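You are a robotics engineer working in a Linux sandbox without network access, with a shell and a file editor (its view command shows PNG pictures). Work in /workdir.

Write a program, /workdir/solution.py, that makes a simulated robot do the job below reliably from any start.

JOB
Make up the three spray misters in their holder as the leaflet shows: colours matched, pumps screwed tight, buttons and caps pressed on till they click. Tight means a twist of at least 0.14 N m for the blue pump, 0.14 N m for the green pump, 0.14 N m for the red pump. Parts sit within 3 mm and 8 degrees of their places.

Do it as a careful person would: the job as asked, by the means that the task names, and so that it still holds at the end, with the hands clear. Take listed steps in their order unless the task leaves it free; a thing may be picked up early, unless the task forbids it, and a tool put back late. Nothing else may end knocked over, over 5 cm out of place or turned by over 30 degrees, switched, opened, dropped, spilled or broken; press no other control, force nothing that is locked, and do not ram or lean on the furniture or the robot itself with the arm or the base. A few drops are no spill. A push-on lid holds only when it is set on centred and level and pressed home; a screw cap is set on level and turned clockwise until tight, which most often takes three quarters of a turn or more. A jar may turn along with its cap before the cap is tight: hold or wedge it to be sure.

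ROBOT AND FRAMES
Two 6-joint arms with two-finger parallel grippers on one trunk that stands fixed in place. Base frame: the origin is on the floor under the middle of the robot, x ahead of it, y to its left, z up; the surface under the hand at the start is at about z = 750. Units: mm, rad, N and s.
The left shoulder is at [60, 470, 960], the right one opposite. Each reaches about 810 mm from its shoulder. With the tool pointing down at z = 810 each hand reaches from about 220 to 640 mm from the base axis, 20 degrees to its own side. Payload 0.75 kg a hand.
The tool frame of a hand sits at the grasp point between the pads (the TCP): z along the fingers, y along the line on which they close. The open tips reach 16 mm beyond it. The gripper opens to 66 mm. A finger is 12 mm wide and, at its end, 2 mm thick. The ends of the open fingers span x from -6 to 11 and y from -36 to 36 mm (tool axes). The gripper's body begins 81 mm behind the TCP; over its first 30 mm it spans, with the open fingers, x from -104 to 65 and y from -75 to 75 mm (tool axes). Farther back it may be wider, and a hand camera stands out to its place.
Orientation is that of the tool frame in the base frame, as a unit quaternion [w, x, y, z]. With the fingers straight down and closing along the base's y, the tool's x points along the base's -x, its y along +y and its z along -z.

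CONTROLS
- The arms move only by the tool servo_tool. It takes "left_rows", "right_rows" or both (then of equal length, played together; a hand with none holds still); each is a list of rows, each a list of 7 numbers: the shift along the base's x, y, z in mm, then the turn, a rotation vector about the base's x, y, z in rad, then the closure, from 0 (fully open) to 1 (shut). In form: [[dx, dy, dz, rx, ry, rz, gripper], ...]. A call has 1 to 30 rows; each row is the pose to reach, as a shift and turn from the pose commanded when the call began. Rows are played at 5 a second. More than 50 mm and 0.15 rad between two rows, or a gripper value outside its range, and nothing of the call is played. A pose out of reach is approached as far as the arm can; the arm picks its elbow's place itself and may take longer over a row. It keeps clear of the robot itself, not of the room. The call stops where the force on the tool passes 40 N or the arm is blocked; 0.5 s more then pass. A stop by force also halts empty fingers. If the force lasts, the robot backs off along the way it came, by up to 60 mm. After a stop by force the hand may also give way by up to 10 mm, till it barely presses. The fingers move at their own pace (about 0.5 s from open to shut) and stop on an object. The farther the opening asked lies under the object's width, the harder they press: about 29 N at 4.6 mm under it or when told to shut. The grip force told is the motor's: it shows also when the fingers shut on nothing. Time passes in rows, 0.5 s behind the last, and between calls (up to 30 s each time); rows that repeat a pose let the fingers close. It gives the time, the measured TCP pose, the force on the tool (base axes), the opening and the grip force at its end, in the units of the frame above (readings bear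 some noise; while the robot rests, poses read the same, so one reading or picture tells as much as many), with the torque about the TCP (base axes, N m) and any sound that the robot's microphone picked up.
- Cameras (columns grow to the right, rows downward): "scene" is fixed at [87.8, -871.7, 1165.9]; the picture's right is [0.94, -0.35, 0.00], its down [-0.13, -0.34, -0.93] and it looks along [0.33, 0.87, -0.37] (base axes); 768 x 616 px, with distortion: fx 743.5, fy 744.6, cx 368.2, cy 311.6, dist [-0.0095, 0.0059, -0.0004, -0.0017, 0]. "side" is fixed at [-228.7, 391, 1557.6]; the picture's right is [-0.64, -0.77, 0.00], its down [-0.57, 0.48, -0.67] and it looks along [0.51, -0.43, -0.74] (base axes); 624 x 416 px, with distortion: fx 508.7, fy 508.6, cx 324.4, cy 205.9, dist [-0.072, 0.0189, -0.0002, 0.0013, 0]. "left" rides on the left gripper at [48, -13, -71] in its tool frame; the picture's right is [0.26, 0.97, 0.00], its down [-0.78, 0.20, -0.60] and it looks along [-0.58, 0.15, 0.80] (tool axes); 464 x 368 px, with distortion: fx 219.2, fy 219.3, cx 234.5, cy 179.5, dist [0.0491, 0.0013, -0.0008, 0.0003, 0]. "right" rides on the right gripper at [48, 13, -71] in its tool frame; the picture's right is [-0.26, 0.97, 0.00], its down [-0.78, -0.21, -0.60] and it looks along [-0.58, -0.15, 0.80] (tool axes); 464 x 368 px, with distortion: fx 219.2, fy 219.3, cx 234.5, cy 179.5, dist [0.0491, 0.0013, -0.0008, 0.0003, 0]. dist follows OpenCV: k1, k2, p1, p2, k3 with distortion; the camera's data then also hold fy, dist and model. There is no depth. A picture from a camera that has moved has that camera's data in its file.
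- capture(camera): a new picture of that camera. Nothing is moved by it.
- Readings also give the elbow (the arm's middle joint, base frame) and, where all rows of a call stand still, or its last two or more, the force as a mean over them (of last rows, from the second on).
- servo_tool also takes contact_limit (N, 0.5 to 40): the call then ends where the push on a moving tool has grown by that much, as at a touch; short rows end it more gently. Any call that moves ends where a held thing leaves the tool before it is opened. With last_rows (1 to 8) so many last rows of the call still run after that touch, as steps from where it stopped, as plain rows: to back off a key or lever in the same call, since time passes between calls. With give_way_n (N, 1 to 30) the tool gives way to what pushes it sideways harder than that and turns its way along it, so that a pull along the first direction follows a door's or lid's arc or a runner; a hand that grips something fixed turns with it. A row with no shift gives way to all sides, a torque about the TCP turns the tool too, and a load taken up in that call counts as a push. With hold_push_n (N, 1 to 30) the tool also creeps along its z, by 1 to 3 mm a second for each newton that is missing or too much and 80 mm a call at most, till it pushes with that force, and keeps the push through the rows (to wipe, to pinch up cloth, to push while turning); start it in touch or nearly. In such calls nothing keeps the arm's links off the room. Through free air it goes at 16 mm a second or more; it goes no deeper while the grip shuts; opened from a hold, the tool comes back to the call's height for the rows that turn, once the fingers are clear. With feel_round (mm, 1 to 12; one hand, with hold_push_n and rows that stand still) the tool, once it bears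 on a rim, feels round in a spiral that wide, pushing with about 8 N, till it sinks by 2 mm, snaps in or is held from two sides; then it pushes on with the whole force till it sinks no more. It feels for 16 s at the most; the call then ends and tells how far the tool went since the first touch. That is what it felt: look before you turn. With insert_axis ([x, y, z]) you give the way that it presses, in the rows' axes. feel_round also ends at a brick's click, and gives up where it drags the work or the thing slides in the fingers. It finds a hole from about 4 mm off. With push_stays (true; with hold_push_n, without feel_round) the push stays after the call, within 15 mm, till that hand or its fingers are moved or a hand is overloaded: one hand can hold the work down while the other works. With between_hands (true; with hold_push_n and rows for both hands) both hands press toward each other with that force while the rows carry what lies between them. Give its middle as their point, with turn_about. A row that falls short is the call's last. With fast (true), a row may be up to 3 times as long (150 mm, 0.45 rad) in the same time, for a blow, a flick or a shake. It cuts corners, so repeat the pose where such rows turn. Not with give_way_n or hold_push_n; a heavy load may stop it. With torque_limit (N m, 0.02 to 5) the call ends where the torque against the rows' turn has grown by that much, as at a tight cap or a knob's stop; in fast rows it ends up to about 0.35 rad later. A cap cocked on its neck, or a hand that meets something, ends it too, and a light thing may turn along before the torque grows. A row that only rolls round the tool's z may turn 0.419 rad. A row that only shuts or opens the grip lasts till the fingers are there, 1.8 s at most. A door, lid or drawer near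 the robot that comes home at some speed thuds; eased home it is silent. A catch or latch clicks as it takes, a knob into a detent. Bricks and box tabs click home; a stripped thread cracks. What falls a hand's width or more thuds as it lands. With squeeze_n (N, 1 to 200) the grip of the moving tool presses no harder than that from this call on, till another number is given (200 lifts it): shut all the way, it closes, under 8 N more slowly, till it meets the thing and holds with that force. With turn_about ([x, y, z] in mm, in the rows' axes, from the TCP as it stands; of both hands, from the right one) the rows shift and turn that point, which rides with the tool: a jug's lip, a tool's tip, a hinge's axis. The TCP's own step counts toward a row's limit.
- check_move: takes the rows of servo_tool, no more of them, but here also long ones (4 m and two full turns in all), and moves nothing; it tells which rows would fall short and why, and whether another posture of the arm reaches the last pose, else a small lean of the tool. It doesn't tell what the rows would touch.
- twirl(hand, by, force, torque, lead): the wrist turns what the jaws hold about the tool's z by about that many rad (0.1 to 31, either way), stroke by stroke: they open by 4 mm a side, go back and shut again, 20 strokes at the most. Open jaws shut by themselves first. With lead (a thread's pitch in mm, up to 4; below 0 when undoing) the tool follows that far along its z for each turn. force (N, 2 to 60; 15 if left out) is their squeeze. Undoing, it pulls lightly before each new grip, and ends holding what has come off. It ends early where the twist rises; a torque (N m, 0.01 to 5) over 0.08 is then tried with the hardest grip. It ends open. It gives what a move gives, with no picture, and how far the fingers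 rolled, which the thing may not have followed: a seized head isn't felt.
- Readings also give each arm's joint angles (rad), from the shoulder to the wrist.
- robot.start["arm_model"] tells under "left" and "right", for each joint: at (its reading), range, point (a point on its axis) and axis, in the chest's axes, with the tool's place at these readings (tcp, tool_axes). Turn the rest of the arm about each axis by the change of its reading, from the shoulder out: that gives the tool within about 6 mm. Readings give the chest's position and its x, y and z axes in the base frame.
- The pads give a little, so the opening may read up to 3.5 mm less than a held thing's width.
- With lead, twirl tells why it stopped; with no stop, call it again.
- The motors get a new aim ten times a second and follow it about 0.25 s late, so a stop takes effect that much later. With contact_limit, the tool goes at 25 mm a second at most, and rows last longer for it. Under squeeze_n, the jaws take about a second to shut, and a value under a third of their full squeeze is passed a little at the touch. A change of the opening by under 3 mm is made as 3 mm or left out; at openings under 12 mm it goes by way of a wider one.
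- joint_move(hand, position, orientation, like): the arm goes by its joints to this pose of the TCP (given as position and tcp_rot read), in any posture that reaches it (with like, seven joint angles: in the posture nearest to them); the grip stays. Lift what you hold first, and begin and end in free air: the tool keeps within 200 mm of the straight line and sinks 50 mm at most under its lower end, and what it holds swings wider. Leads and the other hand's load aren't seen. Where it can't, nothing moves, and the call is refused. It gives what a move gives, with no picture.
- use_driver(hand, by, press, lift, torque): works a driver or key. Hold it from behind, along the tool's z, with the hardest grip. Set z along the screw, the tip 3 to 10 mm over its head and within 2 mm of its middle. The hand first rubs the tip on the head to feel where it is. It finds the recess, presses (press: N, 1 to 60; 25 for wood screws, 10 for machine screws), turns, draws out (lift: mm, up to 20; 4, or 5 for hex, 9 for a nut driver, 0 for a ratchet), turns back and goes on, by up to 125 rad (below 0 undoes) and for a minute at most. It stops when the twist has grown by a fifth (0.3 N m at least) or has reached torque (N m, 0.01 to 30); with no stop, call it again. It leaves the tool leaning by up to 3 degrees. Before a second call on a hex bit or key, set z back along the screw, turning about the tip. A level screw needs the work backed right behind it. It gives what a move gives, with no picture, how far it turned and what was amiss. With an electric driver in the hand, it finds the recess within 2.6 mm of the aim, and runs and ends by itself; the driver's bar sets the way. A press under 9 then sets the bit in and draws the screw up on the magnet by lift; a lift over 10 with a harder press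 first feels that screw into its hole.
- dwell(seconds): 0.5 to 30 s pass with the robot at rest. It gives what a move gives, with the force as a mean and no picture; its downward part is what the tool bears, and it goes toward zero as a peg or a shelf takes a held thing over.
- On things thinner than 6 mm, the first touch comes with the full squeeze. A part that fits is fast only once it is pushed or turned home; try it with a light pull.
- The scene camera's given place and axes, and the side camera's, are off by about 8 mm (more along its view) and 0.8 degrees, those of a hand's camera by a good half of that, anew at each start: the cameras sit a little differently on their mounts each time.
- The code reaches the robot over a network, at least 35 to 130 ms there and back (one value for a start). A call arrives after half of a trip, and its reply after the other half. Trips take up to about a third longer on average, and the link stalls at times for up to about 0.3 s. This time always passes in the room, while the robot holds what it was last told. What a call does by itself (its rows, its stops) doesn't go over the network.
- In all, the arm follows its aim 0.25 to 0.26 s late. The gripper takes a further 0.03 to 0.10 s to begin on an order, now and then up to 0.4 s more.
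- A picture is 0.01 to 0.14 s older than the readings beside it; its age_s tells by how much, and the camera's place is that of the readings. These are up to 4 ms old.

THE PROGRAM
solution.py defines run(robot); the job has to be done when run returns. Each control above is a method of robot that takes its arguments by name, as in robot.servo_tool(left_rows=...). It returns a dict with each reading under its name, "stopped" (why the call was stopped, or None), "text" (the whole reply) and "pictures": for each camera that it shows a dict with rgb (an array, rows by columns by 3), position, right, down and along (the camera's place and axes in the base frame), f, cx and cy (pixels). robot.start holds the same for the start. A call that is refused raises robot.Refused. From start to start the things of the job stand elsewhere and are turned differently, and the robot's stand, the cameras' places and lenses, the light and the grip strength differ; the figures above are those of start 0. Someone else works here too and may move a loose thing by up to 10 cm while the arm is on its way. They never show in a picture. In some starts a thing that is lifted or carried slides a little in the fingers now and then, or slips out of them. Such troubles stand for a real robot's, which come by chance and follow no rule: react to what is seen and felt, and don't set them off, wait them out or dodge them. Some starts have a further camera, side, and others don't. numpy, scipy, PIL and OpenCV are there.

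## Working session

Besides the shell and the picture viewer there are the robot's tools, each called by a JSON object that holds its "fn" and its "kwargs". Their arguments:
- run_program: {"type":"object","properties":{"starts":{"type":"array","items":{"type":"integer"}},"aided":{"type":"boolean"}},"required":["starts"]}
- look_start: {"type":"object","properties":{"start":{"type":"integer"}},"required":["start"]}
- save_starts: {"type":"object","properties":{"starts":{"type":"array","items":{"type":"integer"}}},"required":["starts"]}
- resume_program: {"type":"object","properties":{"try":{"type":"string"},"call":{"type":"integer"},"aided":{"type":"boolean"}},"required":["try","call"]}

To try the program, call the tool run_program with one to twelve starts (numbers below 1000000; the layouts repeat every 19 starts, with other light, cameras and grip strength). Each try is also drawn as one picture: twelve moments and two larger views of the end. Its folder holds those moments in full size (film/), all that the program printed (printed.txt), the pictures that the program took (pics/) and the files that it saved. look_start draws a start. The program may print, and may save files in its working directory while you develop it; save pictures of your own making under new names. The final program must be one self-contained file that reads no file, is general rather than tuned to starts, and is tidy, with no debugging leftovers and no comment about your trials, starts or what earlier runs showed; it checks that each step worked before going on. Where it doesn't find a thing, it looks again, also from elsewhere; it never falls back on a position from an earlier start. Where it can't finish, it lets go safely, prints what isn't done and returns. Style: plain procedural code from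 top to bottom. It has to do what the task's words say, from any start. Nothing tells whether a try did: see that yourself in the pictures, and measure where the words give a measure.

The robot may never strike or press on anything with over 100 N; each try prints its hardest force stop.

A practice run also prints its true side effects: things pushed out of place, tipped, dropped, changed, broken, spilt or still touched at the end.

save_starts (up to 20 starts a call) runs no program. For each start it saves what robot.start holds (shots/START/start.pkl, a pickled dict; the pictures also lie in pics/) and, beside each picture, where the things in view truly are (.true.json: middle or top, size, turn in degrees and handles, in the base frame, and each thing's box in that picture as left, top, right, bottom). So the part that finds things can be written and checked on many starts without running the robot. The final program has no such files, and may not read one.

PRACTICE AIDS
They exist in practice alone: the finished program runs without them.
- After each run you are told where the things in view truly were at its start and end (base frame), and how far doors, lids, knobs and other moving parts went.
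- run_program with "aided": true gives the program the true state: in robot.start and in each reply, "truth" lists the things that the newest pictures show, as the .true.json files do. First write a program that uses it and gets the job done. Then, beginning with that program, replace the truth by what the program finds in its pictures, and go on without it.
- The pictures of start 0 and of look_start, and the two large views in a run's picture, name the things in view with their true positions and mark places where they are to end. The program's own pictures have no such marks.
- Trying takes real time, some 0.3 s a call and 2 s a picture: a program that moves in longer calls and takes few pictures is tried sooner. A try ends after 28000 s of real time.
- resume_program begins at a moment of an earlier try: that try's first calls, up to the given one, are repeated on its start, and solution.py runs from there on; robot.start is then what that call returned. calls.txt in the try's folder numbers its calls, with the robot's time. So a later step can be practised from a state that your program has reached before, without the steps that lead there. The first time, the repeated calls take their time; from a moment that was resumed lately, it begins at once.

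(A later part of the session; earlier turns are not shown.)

```bash
cd /workdir && cat src/c_vis.py src/d_look.py
```

```text
# ---------------------------------------------------------------- outlines
# An outline has a row for each edge point: place, tangent, way to the duller side, picture channel, weight.

def segment(a, b, out, channel, step=4., weight=1., trim=1.5):
    along = unit(b - a)
    n = max(2, round(np.linalg.norm(b - a) / step))
    return np.c_[np.linspace(a + along * trim, b - along * trim, n), np.tile([*along, *out, channel, weight], (n, 1))]


def rectangle(middle, size, sign, channel, step=4.):
    corners = middle + np.array([(-1, -1, 0), (1, -1, 0), (1, 1, 0), (-1, 1, 0)]) * [size[0] / 2, size[1] / 2, 0]
    return [segment(a, b, sign * np.cross(unit(b - a), UP), channel, step, trim=2.5)
            for a, b in zip(corners, np.roll(corners, -1, 0))]


def arc(radius, z, angles, sign, channel, weight=1.):
    out = np.c_[np.cos(angles), np.sin(angles), 0 * angles]
    return np.c_[radius * out + z * UP, np.cross(UP, out), sign * out, np.tile([channel, weight], (len(out), 1))]


def round_about(eye, radius, count):
    """Angles round the z axis, which of them face the eye, and the two at which a drum is grazed."""
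    half = np.arccos(min(1, radius / max(np.hypot(*eye[:2]), 1e-6)))
    angles = (np.arange(count) + .5) / count * 2 * np.pi - np.pi
    return heading(eye) + angles, np.abs(angles) < half, heading(eye) + np.array([-half, half] if half > .3 else [])


def drum_outline(eye, drum, channel, count=24, foot=1., top=1., sides=1., flare=0.):
    radius, z0, z1, chamfer = drum
    angles, near, grazed = round_about(eye, radius, count)
    rim = near != (eye[2] > z1)
    steep = np.cos(angles) * eye[0] + np.sin(angles) * eye[1] - radius + eye[2] - z1 > 0
    edges = [arc(radius, z1 - chamfer, angles[rim & steep], 1, channel, top), arc(radius - chamfer, z1, angles[rim & ~steep], 1, channel, top),
             arc(radius + flare, z0, angles[near != (eye[2] < z0)], 1, channel, foot)]
    for angle in grazed if z1 - z0 > 4 else []:
        out = np.array([np.cos(angle), np.sin(angle), 0])
        edges.append(segment((radius + flare) * out + z0 * UP, radius * out + (z1 - chamfer) * UP, out, channel, 3., sides))
    return edges


def holder_outline(eye):
    top, edges = HOLDER_SIZE[2], []
    for colour, x in POCKET_X.items():
        edges += rectangle([x, POCKET_Y, top], POCKET_SIZE, -1, GREY) + rectangle([x, LABEL_Y, top + .5], LABEL_SIZE, 1, colour)
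    return edges + [e for e in rectangle((top - .5) * UP, HOLDER_SIZE, -1, GREY, 6.) if (e[0, :3] - eye) @ e[0, 6:9] < 0]


def sleeve_outline(eye, colour):
    half, edges = np.array([*BOTTLE_HALF, 0]), [np.zeros((0, 11))]
    for corner in (1, 1, 0), (-1, 1, 0), (-1, -1, 0), (1, -1, 0):
        middle = (half - BOTTLE_CORNER) * corner
        for angle in round_about(eye - middle, BOTTLE_CORNER, 1)[2]:
            out = np.array([np.cos(angle), np.sin(angle), 0])
            if min((out * corner)[:2]) > 0:
                foot = middle + BOTTLE_CORNER * out
                edges.append(segment(foot + SLEEVE[0] * UP, foot + SLEEVE[1] * UP, out, colour, 6., trim=5.))
    for out in np.vstack([np.eye(3)[:2], -np.eye(3)[:2]]):
        face, along = out * half, np.cross(UP, out) * (half - BOTTLE_CORNER)
        if (eye - face) @ out > 8:
            edges += [segment(face - along + z * UP, face + along + z * UP, way * UP, colour, 3., trim=0.)
                      for z, way in zip(SLEEVE, (-1, 1))]
    return edges


def outline(kind, colour, eye, lifted=False):
    """The edges of a thing as seen from this point of its own frame. Off its dark tray, a white part may be the duller side."""
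    drums, white = DRUMS.get(kind), EITHER if lifted else GREY
    if kind == 'holder':
        edges = holder_outline(eye)
    elif kind == 'bottle':
        edges = drum_outline(eye, drums[0], GREY, foot=0, top=.3, sides=0) + (sleeve_outline(eye, colour) if colour in COLOURS else [])
    elif kind == 'ring':
        angles, near, _ = round_about(eye, BORE[kind], 24)
        edges = drum_outline(eye, drums[0], colour, 32) \
            + [arc(BORE[kind], drums[0][2], angles[near], -1, colour), arc(BORE[kind], 2.4, angles[~near], -1, colour)]
    elif kind == 'tube':
        edges = drum_outline(eye, drums[0], white, foot=0, top=0, sides=.3 * lifted) + drum_outline(eye, drums[1], white, foot=0, top=0, sides=.5) \
            + [arc(drums[2][0], drums[2][2], round_about(eye, 0, 24)[0], 1, white if eye[2] > 300 else EITHER, .5)]
    elif kind == 'pump':
        edges = drum_outline(eye, drums[0], colour, 32) + drum_outline(eye, drums[1], colour, foot=0) \
            + drum_outline(eye, drums[2], white, 8, foot=0, top=.5, sides=1.)
    elif kind == 'cap':
        angles, near, _ = round_about(eye, drums[0][0], 24)
        edges = drum_outline(eye, drums[0], white, foot=1. if lifted else .3, sides=1. if lifted else .5, flare=.7) \
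            + [arc(drums[0][0], drums[0][2], angles[near], 1, GREY, .7)]
    else:
        edges = drum_outline(eye, drums[0], white)
    if kind in ('bottle', 'tube'):
        edges.append(arc(BORE[kind], drums[-1][2], round_about(eye, 0, 24)[0], -1, GREY))
    edges = np.vstack(edges)
    return edges[edges[:, 10] > 0]


def solids(kind):
    """What a thing hides, as (radius or half sizes, foot, top)."""
    if kind == 'holder':
        return [((HOLDER_SIZE[0] / 2, HOLDER_SIZE[1] / 2), 0., HOLDER_SIZE[2])]
    if kind == 'rack':
        return [((85., 12.), 0., 95.)]
    if kind == 'bottle':
        return [(BOTTLE_HALF, 0., 86.), (12., 86., 120.)]
    return [(radius - chamfer / 2, foot, top - chamfer / 2) for radius, foot, top, chamfer in DRUMS[kind]]


def hidden(solid, eye, points, grow):
    size, z0, z1 = solid
    ray = points - eye
    ray[np.abs(ray) < 1e-9] = 1e-9
    slabs = [(2, z0, z1)] + ([] if np.isscalar(size) else [(k, -size[k], size[k]) for k in (0, 1)])
    spans = [np.sort([(low - grow - eye[k]) / ray[:, k], (high + grow - eye[k]) / ray[:, k]], 0) for k, low, high in slabs]
    if np.isscalar(size):
        a, b = ray[:, 0] ** 2 + ray[:, 1] ** 2, ray[:, :2] @ eye[:2]
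        root = np.sqrt(np.maximum(b * b - a * (eye[:2] @ eye[:2] - (size + grow) ** 2), 0))
        spans.append([(-b - root) / a, (-b + root) / a])
    enter, leave = np.max(spans, 0)[0], np.min(spans, 0)[1]
    return (enter < leave) & (leave > 0) & (enter < 1)


# ---------------------------------------------------------------- pictures

# A bright side spills over its edge by so many pixels.
GLARE = .14


def pixels(lens, points):
    depth = np.maximum(points[..., 2], 1.)
    x, y = np.clip(points[..., 0] / depth, -2, 2), np.clip(points[..., 1] / depth, -2, 2)
    k1, k2, p1, p2, k3 = map(float, lens['dist'])
    r2 = x * x + y * y
    scale = 1 + r2 * (k1 + r2 * (k2 + r2 * k3))
    return np.stack([lens['f'] * (x * scale + 2 * p1 * x * y + p2 * (r2 + 2 * x * x)) + lens['cx'],
                     lens['fy'] * (y * scale + p1 * (r2 + 2 * y * y) + 2 * p2 * x * y) + lens['cy']], -1)


def sample(image, at):
    at = at.astype(np.float32)
    return cv2.remap(image, at[..., 0], at[..., 1], cv2.INTER_LINEAR, borderMode=cv2.BORDER_REPLICATE)


def channels(rgb):
    """Redness, greenness, blueness and brightness, with the brightest surfaces taken as white."""
    image = rgb.astype(np.float32)
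    spots = cv2.blur(image, (5, 5))[::4, ::4].reshape(-1, 3)
    image *= 200 / np.maximum(np.median(spots[spots.min(1) >= np.percentile(spots.min(1), 90)], 0), 1)
    grey = image.mean(2, keepdims=True)
    return cv2.GaussianBlur(np.concatenate([1.5 * (image - grey), grey], 2), (0, 0), .7)


def blind_spots(hand):
    """The picture's border and what the fingers cover."""
    mask = np.ones(hand.lens['rgb'].shape[:2], np.uint8)
    mask[1:-1, 1:-1] = 0
    face = np.vstack([np.linspace(TIP_A + EDGE_A * 60, TIP_A, 8), np.linspace(TIP_B, TIP_B + EDGE_B * 90, 10)]) + [0, hand.gap / 2, 0]
    for side in -1, 1:
        at = pixels(hand.lens, apply(inv(hand.mount), face * [1, side, 1]))
        far = at[0] + unit(at[0] - at[1]) * 400
        cv2.fillPoly(mask, [np.vstack([at, [at[-1, 0], 900], [far[0], 900], far]).round().astype(np.int32)], 1)
    return cv2.dilate(mask, np.ones((7, 7), np.uint8)).astype(np.float32)


def take_picture(world, hand):
    rgb = world.robot.capture(camera=hand.name)['pictures'][hand.name]['rgb']
    return Record(hand=hand, rgb=rgb, image=channels(rgb), blind=blind_spots(hand))


def camera_of(hand):
    return place_of(hand) @ hand.mount


def in_picture(lens, seen, edges):
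    """Where the edges fall, their normals there, and how many pixels they move per mm in the camera's axes."""
    points = apply(seen, edges[:, :3])
    at = pixels(lens, points)
    slope = np.stack([pixels(lens, points + step) - at for step in .01 * np.eye(3)], -1) / .01
    normal = unit(np.einsum('nij,nj->ni', slope, edges[:, 3:6] @ seen[:3, :3].T))[:, ::-1] * [1, -1]
    gain = np.einsum('ni,nij->nj', normal, slope)
    sign = np.sign(np.einsum('nj,nj->n', gain, edges[:, 6:9] @ seen[:3, :3].T))[:, None]
    return at, normal * sign, gain * sign


def find_edges(image, at, normal, channel, reach):
    """How far along its normal each edge is found, and how clearly."""
    steps = np.arange(-reach - 1.5, reach + 1.51, .5)
    rows = np.arange(len(at))
    line = at[:, None] + normal[:, None] * steps[:, None]
    across = (normal[:, ::-1] * [1, -1])[:, None]
    profile = sum(sample(image, line + across * k)[rows, :, np.minimum(channel, GREY).astype(int)] for k in (-1, 0, 1)) / 3
    fall = (profile[:, :-4] - profile[:, 4:]) / 2
    fall = np.where(channel[:, None] == EITHER, np.abs(fall), fall)
    peak = (fall[:, 1:-1] >= fall[:, :-2]) & (fall[:, 1:-1] > fall[:, 2:])
    score = peak * np.sqrt(np.maximum(fall[:, 1:-1], 0)) * np.exp(-.5 * (steps[3:-3] / reach) ** 2)
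    best = score.argmax(1) + 1
    a, b, c = fall[rows, best - 1], fall[rows, best], fall[rows, best + 1]
    found = (score.max(1) > 0) & (b > 2)
    return found * (steps[2:-2][best] + .25 * (a - c) / np.minimum(a - 2 * b + c, -1e-6) - GLARE * (channel != EITHER)), found * b * b / (b * b + 25)


def fit_mount(hand, pictures):
    """Finds where the camera sits on the hand, from the open fingers against the brightest of these pictures."""
    grey = np.percentile([rgb.mean(2) for rgb in pictures], 85, axis=0).astype(np.float32)
    image = cv2.merge([cv2.GaussianBlur(grey, (0, 0), .8)] * 4)
    edges = []
    for side in -1, 1:
        a, b = (TIP_A + [0, OPEN / 2, 0]) * [1, side, 1], (TIP_B + [0, OPEN / 2, 0]) * [1, side, 1]
        edges += [segment(a, a + 40 * EDGE_A * [1, side, 1], [0, -side, 0], GREY, 2.5, trim=2.), segment(a, b, -UP, GREY, 2.5, trim=2.5),
                  segment(b, b + 62 * EDGE_B * [1, side, 1], [0, side, 0], GREY, 3., trim=3.)]
    edges = np.vstack(edges)
    normal = in_picture(hand.lens, inv(hand.mount), edges)[1]
    shifts = np.mgrid[-9:9.1:.75, -9:9.1:.75, -16:16.1:1.].reshape(3, -1).T
    at = pixels(hand.lens, apply(inv(hand.mount), edges[:, :3]) - shifts[:, None])
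    soft = cv2.GaussianBlur(np.log(np.clip(grey, 30, 160)), (0, 0), 2)
    mount = hand.mount @ pose(shifts[(sample(soft, at - normal) - sample(soft, at + normal)).sum(1).argmax()])
    prior = np.diag(1 / np.r_[[4.] * 3, [.005] * 3] ** 2)
    for reach in 5, 4, 3, 2, 2, 2:
        at, normal, gain = in_picture(hand.lens, inv(mount), edges)
        miss, clear = find_edges(image, at, normal, edges[:, 9], reach)
        gain = gain @ mount[:3, :3].T
        J = -np.c_[gain, np.cross(edges[:, :3] - mount[:3, 3], gain)]
        weight = clear * (at[:, 1] < len(grey) - 5) / (1 + (5 * miss / reach) ** 2) / .5 ** 2
        mount = nudged(mount, np.linalg.solve(J.T * weight @ J + prior, J.T * weight @ miss + prior @ between(mount, hand.mount)))
    hand.mount = mount


# ---------------------------------------------------------------- matching outlines to pictures

ON_TRAY = np.array([30., 30., .7, .004, .004, .2])
SLID_ON_TOP = np.array([3., 3., 0., 0., 0., .04])
SLID_IN_HAND = np.array([2., .3, 3., .02, .08, .06])
EDGE_ERROR = np.diag(np.r_[[.15] * 3, [.004] * 3] ** 2)
GOOD_SUPPORT = .55


def root_of(thing):
    return thing if thing.parent is None else root_of(thing.parent)


def visible_edges(world, view, kind, colour, T, thing=None):
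    """The edges of a thing at T that this view can show, and their share of all its edges."""
    camera = camera_of(view.hand)
    eye = camera[:3, 3]
    edges = outline(kind, colour, apply(inv(T), eye), thing is not None and thing.parent is not None)
    points = apply(T, edges[:, :3])
    beside = apply(T, edges[:, :3] + 1.2 * edges[:, 6:9])
    seen = apply(inv(camera), points)
    free = (seen[:, 2] > 20) & (sample(view.blind, pixels(view.hand.lens, seen)[None])[0] == 0)
    clear = np.ones(len(edges), bool)
    covers = [(kind, colour, T, -.4)] * (kind not in ('bottle', 'ring'))
    for other in world.things if free.any() else []:
        if other is not thing:
            joined = other.kind == 'holder' or thing is not None and root_of(other) is root_of(thing)
            covers.append((other.kind, other.colour, place_of(other), -.4 if joined else 1.))
    for other, shade, at, grow in covers:
        if np.linalg.norm(at[:2, 3] - T[:2, 3]) < 260:
            for solid in solids(other):
                free &= ~hidden(solid, apply(inv(at), eye), apply(inv(at), points), grow)
                if kind == 'pump' and other in ('pump', 'ring') and shade == colour:
                    clear &= (edges[:, 9] != colour) | ~hidden(solid, apply(inv(at), eye), apply(inv(at), 2 * beside - eye), 0.)
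    return edges[free & clear], edges[free & clear, 10].sum() / max(edges[clear, 10].sum(), 1.)


def contrast(view, at, normal, edges):
    """How well each of many placings of an outline lies on edges of the picture, from -1 to 1."""
    fall = sample(view.image, at - 1.2 * normal) - sample(view.image, at + 1.2 * normal)
    fall = fall[:, np.arange(len(edges)), np.minimum(edges[:, 9], GREY).astype(int)]
    fall = np.where(edges[:, 9] == EITHER, np.abs(fall), fall)
    weight = (sample(view.blind, at) == 0) * edges[:, 10]
    return (np.tanh(fall / 16) * weight).sum(1) / np.maximum(weight.sum(1), .7 * edges[:, 10].sum())


def match(view, T, edges, cov):
    """Fits edges to the picture, starting from T with this uncertainty.

    Gives the step found, the information and gradient that the picture holds on it, and the share of edges met.
    """
    lens, camera = view.hand.lens, camera_of(view.hand)
    step, shift, reaches = np.zeros(6), np.zeros(2), None
    while reaches != []:
        now = nudged(T, step)
        at, normal, gain = in_picture(lens, inv(camera) @ now, edges)
        gain = gain @ camera[:3, :3].T
        J = np.c_[gain, np.cross(edges[:, :3] @ now[:3, :3].T, gain)]
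        if reaches is None:
            spread = np.sqrt(np.percentile(np.einsum('ni,ij,nj->n', J, cov, J), 90)) + .5
            reaches = [8, 8, 6, 4, 3, 2, 2] if spread > 8 and len(edges) > 100 else [4, 4, 3, 2, 2]
            span = min(round(2 * spread), 30)
            shifts = 1.5 * np.mgrid[-span:span + 1, -span:span + 1].reshape(2, -1).T
            few = slice(None, None, len(edges) // 100 + 1)
            score = contrast(view, at[few] + shifts[:, None], normal[few], edges[few])
            shift = shifts[(score - .02 * (shifts ** 2).sum(1) / spread ** 2).argmax()]
        reach = reaches.pop(0)
        miss, clear = find_edges(view.image, at + shift, normal, edges[:, 9], reach)
        weight = clear * edges[:, 10] / (1 + (4 * miss / reach) ** 2) / (reach / 4) ** 2
        info, pull = J.T * weight @ J, J.T * weight @ (miss + normal @ shift + J @ step)
        step, shift = cov @ np.linalg.solve(np.eye(6) + info @ cov, pull), np.zeros(2)
    return step, info, pull, np.average((clear > .25) & (np.abs(miss) < .9), weights=edges[:, 10])


def observe(world, view, thing):
    """Measures one thing in a picture. Its support is left None where too little of it can be seen."""
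    T, F = locate(world, thing)
    edges, share = visible_edges(world, view, thing.kind, thing.colour, T, thing)
    thing.support, distance = None, np.linalg.norm(T[:3, 3] - camera_of(view.hand)[:3, 3])
    if len(edges) < 12 or share < .3 or distance > 520:
        return
    tool, G = locate(world, view.hand)
    F = F - carried(T[:3, 3] - tool[:3, 3]) @ G
    slide = SLID_IN_HAND if root_of(thing).kind == 'hand' else SLID_ON_TOP * (1 if thing.parent is None else .3)
    cov, slack = F @ world.cov @ F.T, F[:, thing.states] * slide ** 2 @ F[:, thing.states].T
    step, info, pull, thing.support = match(view, T, edges, cov + slack + EDGE_ERROR)
    if thing.support < GOOD_SUPPORT:
        thing.misses += thing.support < .35 and distance < 400
        return
    thing.hits, thing.misses = thing.hits + 1, 0

    def misfit(prior):
        A = np.eye(6) + info @ (prior + EDGE_ERROR)
        return np.linalg.slogdet(A)[1] - pull @ (prior + EDGE_ERROR) @ np.linalg.solve(A, pull)

    if misfit(cov) > misfit(cov + slack) + 12:
        loosen(world, thing, slide)
        cov = cov + slack
    gain = world.cov @ F.T @ np.linalg.inv(np.eye(6) + info @ (cov + EDGE_ERROR))
    world.cov = world.cov - gain @ info @ F @ world.cov
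    world.cov = (world.cov + world.cov.T) / 2
    correct(world, gain @ pull)


def study(world, view):
    """Measures all known things in a picture, the most telling first."""
    order = ['holder', 'bottle', 'pump', 'ring', 'tube', 'button', 'cap']
    for thing in sorted((t for t in world.things if t.kind in order), key=lambda t: order.index(t.kind)):
        observe(world, view, thing)
    return view


def look(world, hand):
    return study(world, take_picture(world, hand))


def seen(thing):
    return thing.support is not None and thing.support >= GOOD_SUPPORT


def gone(things):
    """Whether the last picture shows the place of these things without any of them."""
    supports = [t.support for t in things if t.support is not None]
    return bool(supports) and max(supports) < .3


# ---------------------------------------------------------------- finding things

def spots_on_level(view, z):
    """A point of the level z for every other pixel, as far as the table's working part goes."""
    lens, camera = view.hand.lens, camera_of(view.hand)
    v, u = np.nonzero(view.blind[::2, ::2] == 0)
    rays = np.c_[(2 * u - lens['cx']) / lens['f'], (2 * v - lens['cy']) / lens['fy'], np.ones(len(u))] @ camera[:3, :3].T
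    rays = rays[unit(rays)[:, 2] < -.45]
    spots = camera[:3, 3] + rays * (z - camera[2, 3]) / rays[:, 2:]
    return spots[(spots[:, 0] > 150) & (spots[:, 0] < 720) & (np.abs(spots[:, 1]) < 680)]


def round_guesses(view, kind, colour, foot):
    """The likeliest places of an upright round part whose foot is at this height."""
    lens, camera = view.hand.lens, camera_of(view.hand)
    top = DRUMS[kind][-1][2]
    if camera[2, 3] < foot + top + 30:
        return []
    spots = spots_on_level(view, foot + top)[:32000] - top * UP
    edges = outline(kind, colour, np.array([150., 0., 400.]))
    edges = edges[::len(edges) // 30 + 1]
    ahead = unit((camera[:3, 3] - spots) * [1, 1, 0])
    axes = np.stack([ahead, np.cross(UP, ahead), 0 * ahead + UP], 1) @ camera[:3, :3]
    axes, origins = axes.astype(np.float32), apply(inv(camera), spots).astype(np.float32)[:, None]
    at, along, out = [pixels(lens, origins + points.astype(np.float32) @ axes)
                      for points in (edges[:, :3], edges[:, :3] + .5 * edges[:, 3:6], edges[:, :3] + .5 * edges[:, 6:9])]
    normal = unit(along - at)[..., ::-1] * np.float32([1, -1])
    score = contrast(view, at, normal * np.sign((normal * (out - at)).sum(-1, keepdims=True)), edges) if len(spots) else []
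    guesses = []
    while len(guesses) < 5 and len(spots) and score.max() > .35:
        guesses.append(pose(spots[score.argmax()]))
        score[np.linalg.norm(spots - guesses[-1][:3, 3], axis=1) < 20] = 0
    return guesses


def sleeve_guess(world, view, T):
    """The colour and pose of the bottle whose neck was found at T."""
    best = (0., None, T)
    for colour in COLOURS:
        for yaw in np.radians(np.arange(0, 180, 6)):
            turned = T @ pose(R=rot(yaw * UP))
            edges = np.vstack(sleeve_outline(apply(inv(turned), camera_of(view.hand)[:3, 3]), colour))
            at, normal, _ = in_picture(view.hand.lens, inv(camera_of(view.hand)) @ turned, edges)
            score = contrast(view, at[None], normal[None], edges)[0] if len(edges) else 0
            if score > best[0]:
                best = (score, colour, turned)
    return best[1:]


def holder_guesses(view):
    """Two poses of the holder for each patch of colour that has a label's size."""
    grid = np.stack([*np.meshgrid(np.arange(150, 720, 2.), np.arange(-450, 450, 2.)), np.full((450, 285), TABLE + HOLDER_SIZE[2])], -1)
    at = pixels(view.hand.lens, apply(inv(camera_of(view.hand)), grid))
    level = cv2.blur(sample(view.image, at), (3, 3)) * (sample(view.blind, at) == 0)[..., None]
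    guesses = []
    for colour, x in POCKET_X.items():
        for least in 8, 16:
            patches = ((level[..., colour] > least) & (level[..., :3].argmax(2) == colour)).astype(np.uint8)
            patches = cv2.morphologyEx(patches, cv2.MORPH_CLOSE, np.ones((3, 3), np.uint8))
            for contour in cv2.findContours(patches, cv2.RETR_EXTERNAL, cv2.CHAIN_APPROX_SIMPLE)[0]:
                middle, size, angle = cv2.minAreaRect(2. * contour.astype(np.float32))
                if 55 < max(size) < 92 and 12 < min(size) < 32:
                    for yaw in np.radians(angle + 90 * (size[1] > size[0]) + np.array([0, 180])):
                        guesses.append(pose(grid[0, 0] * [1, 1, 0] + [*middle, TABLE], rot(yaw * UP)) @ pose([-x, -LABEL_Y, 0]))
    return guesses


def candidates(world, view, kind, colour):
    """Unknown things of a kind in this view as (support, colour, pose), the clearest first."""
    foot = dict(holder=TABLE, tube=760.5).get(kind, TRAY)
    if kind == 'holder':
        guesses = [(None, T) for T in holder_guesses(view)]
    elif kind == 'bottle':
        guesses = [sleeve_guess(world, view, T) for T in round_guesses(view, kind, None, foot)]
        guesses = [(c, T) for c, T in guesses if c is not None and colour in (c, None)]
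    else:
        guesses = [(colour, T) for T in round_guesses(view, kind, colour, foot)]
    found = []
    for colour, T in guesses:
        edges, share = visible_edges(world, view, kind, colour, T)
        if share > (.4 if kind in ('holder', 'bottle') else .6):
            spread = [6, 6, 12, .04, .04, .06] if kind == 'holder' else [2, 2, 6, .03, .03, .08]
            step, _, _, support = match(view, T, edges, np.diag(np.square(spread)))
            if support > GOOD_SUPPORT + .1:
                found.append((support, colour, nudged(T, step * [0, 0, 0, 0, 0, 1])))
    return sorted(found, key=lambda f: -f[0])
```

```bash
cd /workdir && cat src/e_move.py src/f_survey.py
```

```text
# ---------------------------------------------------------------- moving the arms

WRIST = np.array([0., 0., -200.])
SAFE_HEIGHT = 945.


def solve_joints(hand, T, q, model=true_chain):
    for _ in range(25):
        now, J = model(hand, q)
        change = np.linalg.solve(J[:, :6].T @ J[:, :6] + 1e-6 * np.eye(6), J[:, :6].T @ between(now, T))
        q = q + change * min(1, .4 / max(np.abs(change).max(), 1e-9))
        if np.abs(change).max() < 2e-5:
            return q
    return None


def joints_for(hand, T, margin=.1):
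    """The readings at which the tool truly has pose T, or None where that is out of reach or near a joint's end."""
    def bearings(tool):
        arm = heading(apply(tool, WRIST) - hand.shoulder)
        return np.array([arm, wrapped(heading(tool[:3, 1]) - np.pi / 2 - arm)])

    q = np.array([0, .6, 1.2, 0, 1.2, 0])
    q[[0, 5]] = hand.at[[0, 5]] + np.sign(hand.axes[[0, 5], 2]) * (bearings(T) - bearings(hand.tool))
    q = solve_joints(hand, T, q) if np.linalg.norm(apply(T, WRIST) - hand.shoulder) < 620 else None
    if q is None or (q < hand.range[:, 0] + margin * np.array([1, 1, 2.5, 1, 1, 1])).any() \
            or (q > hand.range[:, 1] - margin * np.array([1, .4, 1, 1, 1, 1])).any():
        return None
    return q


def within_reach(hand, T):
    """T, drawn level toward the shoulder as far as needed."""
    inward = unit((hand.shoulder - apply(T, WRIST)) * [1, 1, 0])
    for distance in np.arange(0, 400, 6.):
        near = nudged(T, np.r_[distance * inward, 0, 0, 0])
        if joints_for(hand, near) is not None:
            return near
    return place_of(hand)


def after_call(world, reply):
    world.reply = reply
    world.clicks += bool(re.search(r'heard:.*(snap|click)', reply['text']))
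    for hand in world.hands:
        take_readings(world, hand, reply)
    return reply


def play_of(hand, q):
    """How far friction lets each joint stay behind its command."""
    return np.array([.003, 2.7e-5 * abs(chain(hand, q)[1][2, 1]), .003, .002, .003, .002])


def check_hold(world, hand):
    part = hand.held
    if part is not None and hand.gap < GRIP_WIDTH[part.kind] - 7:
        hand.held = None
        lose_track(world, part, 'it has left the fingers', place_of(hand) @ part.T)


def lose_track(world, part, why, last=None):
    world.hint = (place_of(part) if last is None else last)[:3, 3]
    forget(world, part)
    raise Setback(why)


def line(A, B, shift=25., turn=.2):
    step = between(A, B)
    count = int(max(np.linalg.norm(step[:3]) / shift, np.linalg.norm(step[3:]) / turn)) + 1
    return [nudged(A, step * k / count) for k in range(1, count + 1)]


def send(world, hand, poses, **options):
    """Commands these poses, one a row, with more rows where two lie far apart."""
    hand.parked = False
    poses = [T for A, B in zip([hand.sent] + poses, poses) for T in line(A, B, 48., .145)]
    for first in range(0, len(poses), 30):
        batch = poses[first:first + 30]
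        rows = np.round([[*between(hand.sent, T), hand.closure] for T in batch], 5).tolist()
        reply = after_call(world, world.robot.servo_tool(**{hand.name + '_rows': rows}, **options))
        hand.sent = chain(hand, hand.q)[0] if reply['stopped'] else batch[-1]
        check_hold(world, hand)
        if reply['stopped']:
            raise Setback(reply['stopped'])


def lag_of(hand):
    aim = solve_joints(hand, hand.sent, hand.q, chain)
    return np.zeros(6) if aim is None else aim - hand.q


def follow(world, hand, path):
    """Runs through joint readings, each joint commanded beyond its aim by the lag it has when it moves that way."""
    before, last, lag, way = hand.q, hand.q, lag_of(hand), np.zeros(6)
    poses = []
    for q in path:
        moves = np.abs(q - last) > 1e-3
        way, last = np.where(moves, np.sign(q - last), way), np.where(moves, q, last)
        lag = np.where(moves, hand.sag + way * play_of(hand, q), lag)
        poses.append(chain(hand, np.clip(q + lag, hand.range[:, 0] + .01, hand.range[:, 1] - .005))[0])
    send(world, hand, poses + poses[-1:])
    lag, play = lag_of(hand), play_of(hand, hand.q)
    hand.sag += .6 * np.where(np.abs(hand.q - before) > .02, np.clip(lag - way * play - hand.sag, -.015, .015), 0)
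    hand.way = way[0] or hand.way


def paced(hand, corners, speed):
    """Rows along straight lines in joint space, starting and ending gently."""
    corners = np.array([hand.q, *corners])
    fine = np.vstack([np.linspace(a, b, 3 + int(np.abs(b - a).max() / .08))[:-1] for a, b in zip(corners, corners[1:])] + [corners[-1]])
    poses = [chain(hand, q)[0] for q in fine]
    steps = np.array([between(a, b) for a, b in zip(poses, poses[1:])])
    along = np.r_[0, np.cumsum(np.maximum(np.linalg.norm(steps[:, :3], axis=1) / speed, np.linalg.norm(steps[:, 3:], axis=1) / .11))]
    marks = [0.]
    while marks[-1] < along[-1] - 1e-9:
        marks.append(min(along[-1], marks[-1] + min(1, .4 + .5 * marks[-1], .25 + .45 * (along[-1] - marks[-1]))))
    return np.transpose([np.interp(marks[1:] or [0.], along, joint) for joint in fine.T])


def joints_along(hand, poses):
    return [joints_for(hand, T if joints_for(hand, T, .05) is not None else within_reach(hand, T), .05) for T in poses]


def move(world, hand, T, speed=20.):
    """Goes straight to T."""
    corners = [q for q in joints_along(hand, line(place_of(hand), T)) if q is not None]
    follow(world, hand, paced(hand, corners, speed))


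def limited(v, most):
    return v * min(1, most / max(np.linalg.norm(v), 1e-9))


def step(world, hand, miss, rise, turn, lever):
    """One short shift up or down that also works off a level miss. While the lifting joints keep their way, they obey closely."""
    outward = apply(place_of(hand), PAD) - hand.shoulder
    across = unit(np.cross(hand.axes[0], outward))
    miss, turn = limited(miss * [1, 1, 0], 15), limited(turn, .08)
    aside = miss @ across
    along = miss - aside * across
    shift = along * (.45 if np.linalg.norm(along) < 1 else .75) + rise * UP - np.cross(turn, lever)
    if abs(aside) > .35:
        slack = 0 if np.sign(aside) == hand.way else .003 * np.hypot(*outward[:2])
        hand.way = np.sign(aside)
        shift += (.8 * aside + hand.way * slack) * across
    send(world, hand, [nudged(hand.sent, np.r_[shift, turn])] * 2)


def resync(world, hand):
    """After a call that moves the command by itself, this gives it a known value again. The hand must be in free air."""
    x, y, z, w = Rotation.from_matrix(hand.sent[:3, :3]).as_quat()
    after_call(world, world.robot.joint_move(hand=hand.name, position=hand.sent[:3, 3].tolist(), orientation=[w, x, y, z]))


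def travel(world, hand, T):
    """Goes to T over the top of everything on the table, once the other hand is out of the way."""
    for other in world.hands:
        if other is not hand and not other.parked:
            park(world, other)
    fly(world, hand, T)


def fly(world, hand, T):
    here = place_of(hand)
    hang = 16. if hand.held is None else here[2, 3] - place_of(hand.held)[2, 3]
    height = (SAFE_HEIGHT if hang < 60 else SAFE_HEIGHT - 45) + hang
    high_here, high_there = (raised(A, max(0, height - A[2, 3])) for A in (here, T))
    poses = line(here, high_here) + [high_there] + line(high_there, T)
    follow(world, hand, paced(hand, [q for q in joints_along(hand, poses) if q is not None], 36.))


def park(world, hand):
    fly(world, hand, hand_pose([280, hand.shoulder[1] * .95, 1030], 0.))
    hand.parked = True


def set_fingers(world, hand, gap, squeeze=200.):
    hand.closure = float(np.clip(1 - gap / OPEN, 0, 1))
    send(world, hand, [hand.sent] * (3 if squeeze == 200 else 7), squeeze_n=squeeze)


# ---------------------------------------------------------------- surveying and searching

COLOURED = ('bottle', 'ring', 'pump')
# Where a hand looks from: x, y toward its own side, azimuth, tilt.
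OUTLOOKS = [(300, 130, -.6, 0), (300, 370, 0, 0), (440, 420, .3, -.2), (440, 200, -.5, -.2), (380, 40, -1., .15)]
GRID = np.stack(np.broadcast_arrays(*np.mgrid[100:720:5., -450:450:5.], TABLE), -1)


def known(world, kind, colour=None):
    return [t for t in world.things if t.kind == kind and colour in (None, t.colour)]


def near_any(point, spots):
    return any(np.linalg.norm((point - spot)[:2]) < 190 for spot in spots)


def add_found(world, view, kind, colour, spread, spots=None):
    """Takes the new things of a kind that this view shows near these spots into the filter."""
    for support, colour, T in candidates(world, view, kind, colour):
        taken = any(t.kind == kind and (kind == 'holder' or colour is not None and t.colour == colour)
                    or t.kind in DRUMS and np.linalg.norm((place_of(t) - T)[:2, 3]) < 18 for t in world.things)
        if not taken and (spots is None or near_any(T[:3, 3], spots)):
            thing = new_thing(world, kind, colour, T, spread)
            observe(world, view, thing)
            if not seen(thing):
                forget(world, thing)


def find_missing(world, view, kinds, spots=None):
    for kind in kinds:
        for colour in COLOURS if kind in ('ring', 'pump') else [None]:
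            if len(known(world, kind, colour)) < (1 if kind == 'holder' or colour is not None else 3):
                add_found(world, view, kind, colour, ON_TRAY * ([1, 1, 0, 0, 0, 1] if kind == 'holder' else 1), spots)


def forget_ghosts(world, misses):
    for thing in world.things[:]:
        if thing.parent is None and thing is not world.holder and thing.misses >= misses(thing):
            forget(world, thing)


def outlook_poses(hand):
    side = np.sign(hand.shoulder[1])
    return [hand_pose([x, side * y, 1020], side * azimuth, tilt) for x, y, azimuth, tilt in OUTLOOKS]


def table_shades(world, view):
    """The brightness of the table's level at each point of the grid that this view shows."""
    camera = camera_of(view.hand)
    at = pixels(view.hand.lens, apply(inv(camera), GRID))
    unseen = sample(view.blind, at) > 0
    for thing in known(world, 'holder'):
        back = inv(place_of(thing))
        unseen |= hidden(solids('holder')[0], apply(back, camera[:3, 3]), apply(back, GRID.reshape(-1, 3)), 3.).reshape(unseen.shape)
    return np.where(unseen, np.nan, sample(view.image, at)[..., GREY])


def survey(world, hand, marker, kinds):
    """Looks over the table from this hand's side; that also tells how its camera sits and how its readings err.

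    The markers, which are easy to see, show where the tray with the other kinds is.
    """
    shots = []
    for T in outlook_poses(hand):
        travel(world, hand, nudged(T, np.r_[world.chance.uniform(-15, 15, 2) * world.attempt, 0, 0, 0, 0]))
        shots.append((world.reply, take_picture(world, hand)))
    fit_mount(hand, [view.rgb for _, view in shots])
    spots = None
    for wanted in [marker], [marker] + kinds:
        for reply, view in shots:
            take_readings(world, hand, reply)
            view.blind = blind_spots(hand)
            study(world, view)
            find_missing(world, view, ['holder'])
            find_missing(world, view, wanted, spots)
            forget_ghosts(world, lambda thing: max(thing.hits, 1))
            if spots is not None:
                world.shades.append(table_shades(world, view))
        if not known(world, marker):
            raise Setback(f'no {marker} is to be seen')
        spots = [np.median([place_of(t)[:3, 3] for t in known(world, marker)], 0)]
        forget_ghosts(world, lambda thing: 0 if thing.kind == marker and not near_any(thing.T[:3, 3], spots) else 9)
    world.trays.update({kind: spots[0] for kind in wanted})


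def add_rack(world):
    places = [place_of(tube)[:3, 3] for tube in known(world, 'tube')]
    if len(places) > 1:
        a, b = max(((a, b) for a in places for b in places), key=lambda ends: np.linalg.norm(ends[0] - ends[1]))
        new_thing(world, 'rack', None, pose([*(a + b)[:2] / 2, TRAY], rot(heading(b - a) * UP)), np.zeros(6))


def nearest_hand(world, point):
    return min(world.hands, key=lambda hand: np.linalg.norm((point - hand.shoulder)[:2]))


def search_poses(world, spots):
    """Poses to look from: round each of these spots, then all over the table."""
    for spot in spots:
        hand = nearest_hand(world, spot)
        for turn in 0., .9, -.9:
            azimuth = heading(spot - hand.shoulder) + turn
            yield hand, hand_pose([spot[0] - 40 * np.cos(azimuth), spot[1] - 40 * np.sin(azimuth), SAFE_HEIGHT + 10], azimuth)
    for hand in world.hands:
        for T in outlook_poses(hand):
            yield hand, T


def view_from(world, hand, T):
    hand.closure = 0. if hand.held is None else hand.closure
    travel(world, hand, T)
    return look(world, hand)


def loose_part(world, kind, colour):
    """A part that is still to be fitted, seen from two places. It is looked for where it was last, on its tray, then all over."""
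    colour, tray = colour if kind in COLOURED else None, world.trays[kind]
    spots = [world.hint] * (world.hint is not None) + [tray + [dx, 0, 0] for dx in ((60, 0) if kind in ('bottle', 'tube') else (-50, 30))]
    poses = search_poses(world, spots)
    while True:
        forget_ghosts(world, lambda thing: 1 if thing.kind == kind else 2)
        parts = [t for t in known(world, kind, colour) if t.parent is None and t.hits > 1]
        if parts:
            return max(parts, key=lambda t: t.hits)
        hand, T = next(poses, (None, None))
        if hand is None:
            raise Setback('it is not to be found')
        add_found(world, view_from(world, hand, T), kind, colour, ON_TRAY * [1, 1, 3.5, 1, 1, 1], spots[:-2] + [tray])


def spot_holder(world, view):
    """Looks for the holder all over this picture; what stands in it goes along."""
    holder = world.holder
    others, world.things = world.things, [t for t in world.things if root_of(t) is not holder]
    found = candidates(world, view, 'holder', None)
    world.things = others
    if found:
        reset(world, holder, found[0][2], ON_TRAY * [.3, .3, 0, 0, 0, .4], None)
        study(world, view)
    return bool(found) and seen(holder)


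def find_holder(world, view):
    """Finds the holder anew where this view does not show it as expected."""
    poses = search_poses(world, [place_of(world.holder)[:3, 3]])
    while not (seen(world.holder) or spot_holder(world, view)):
        hand, T = next(poses, (None, None))
        if hand is None:
            raise Setback('the holder is not to be found')
        view = view_from(world, hand, T)
```

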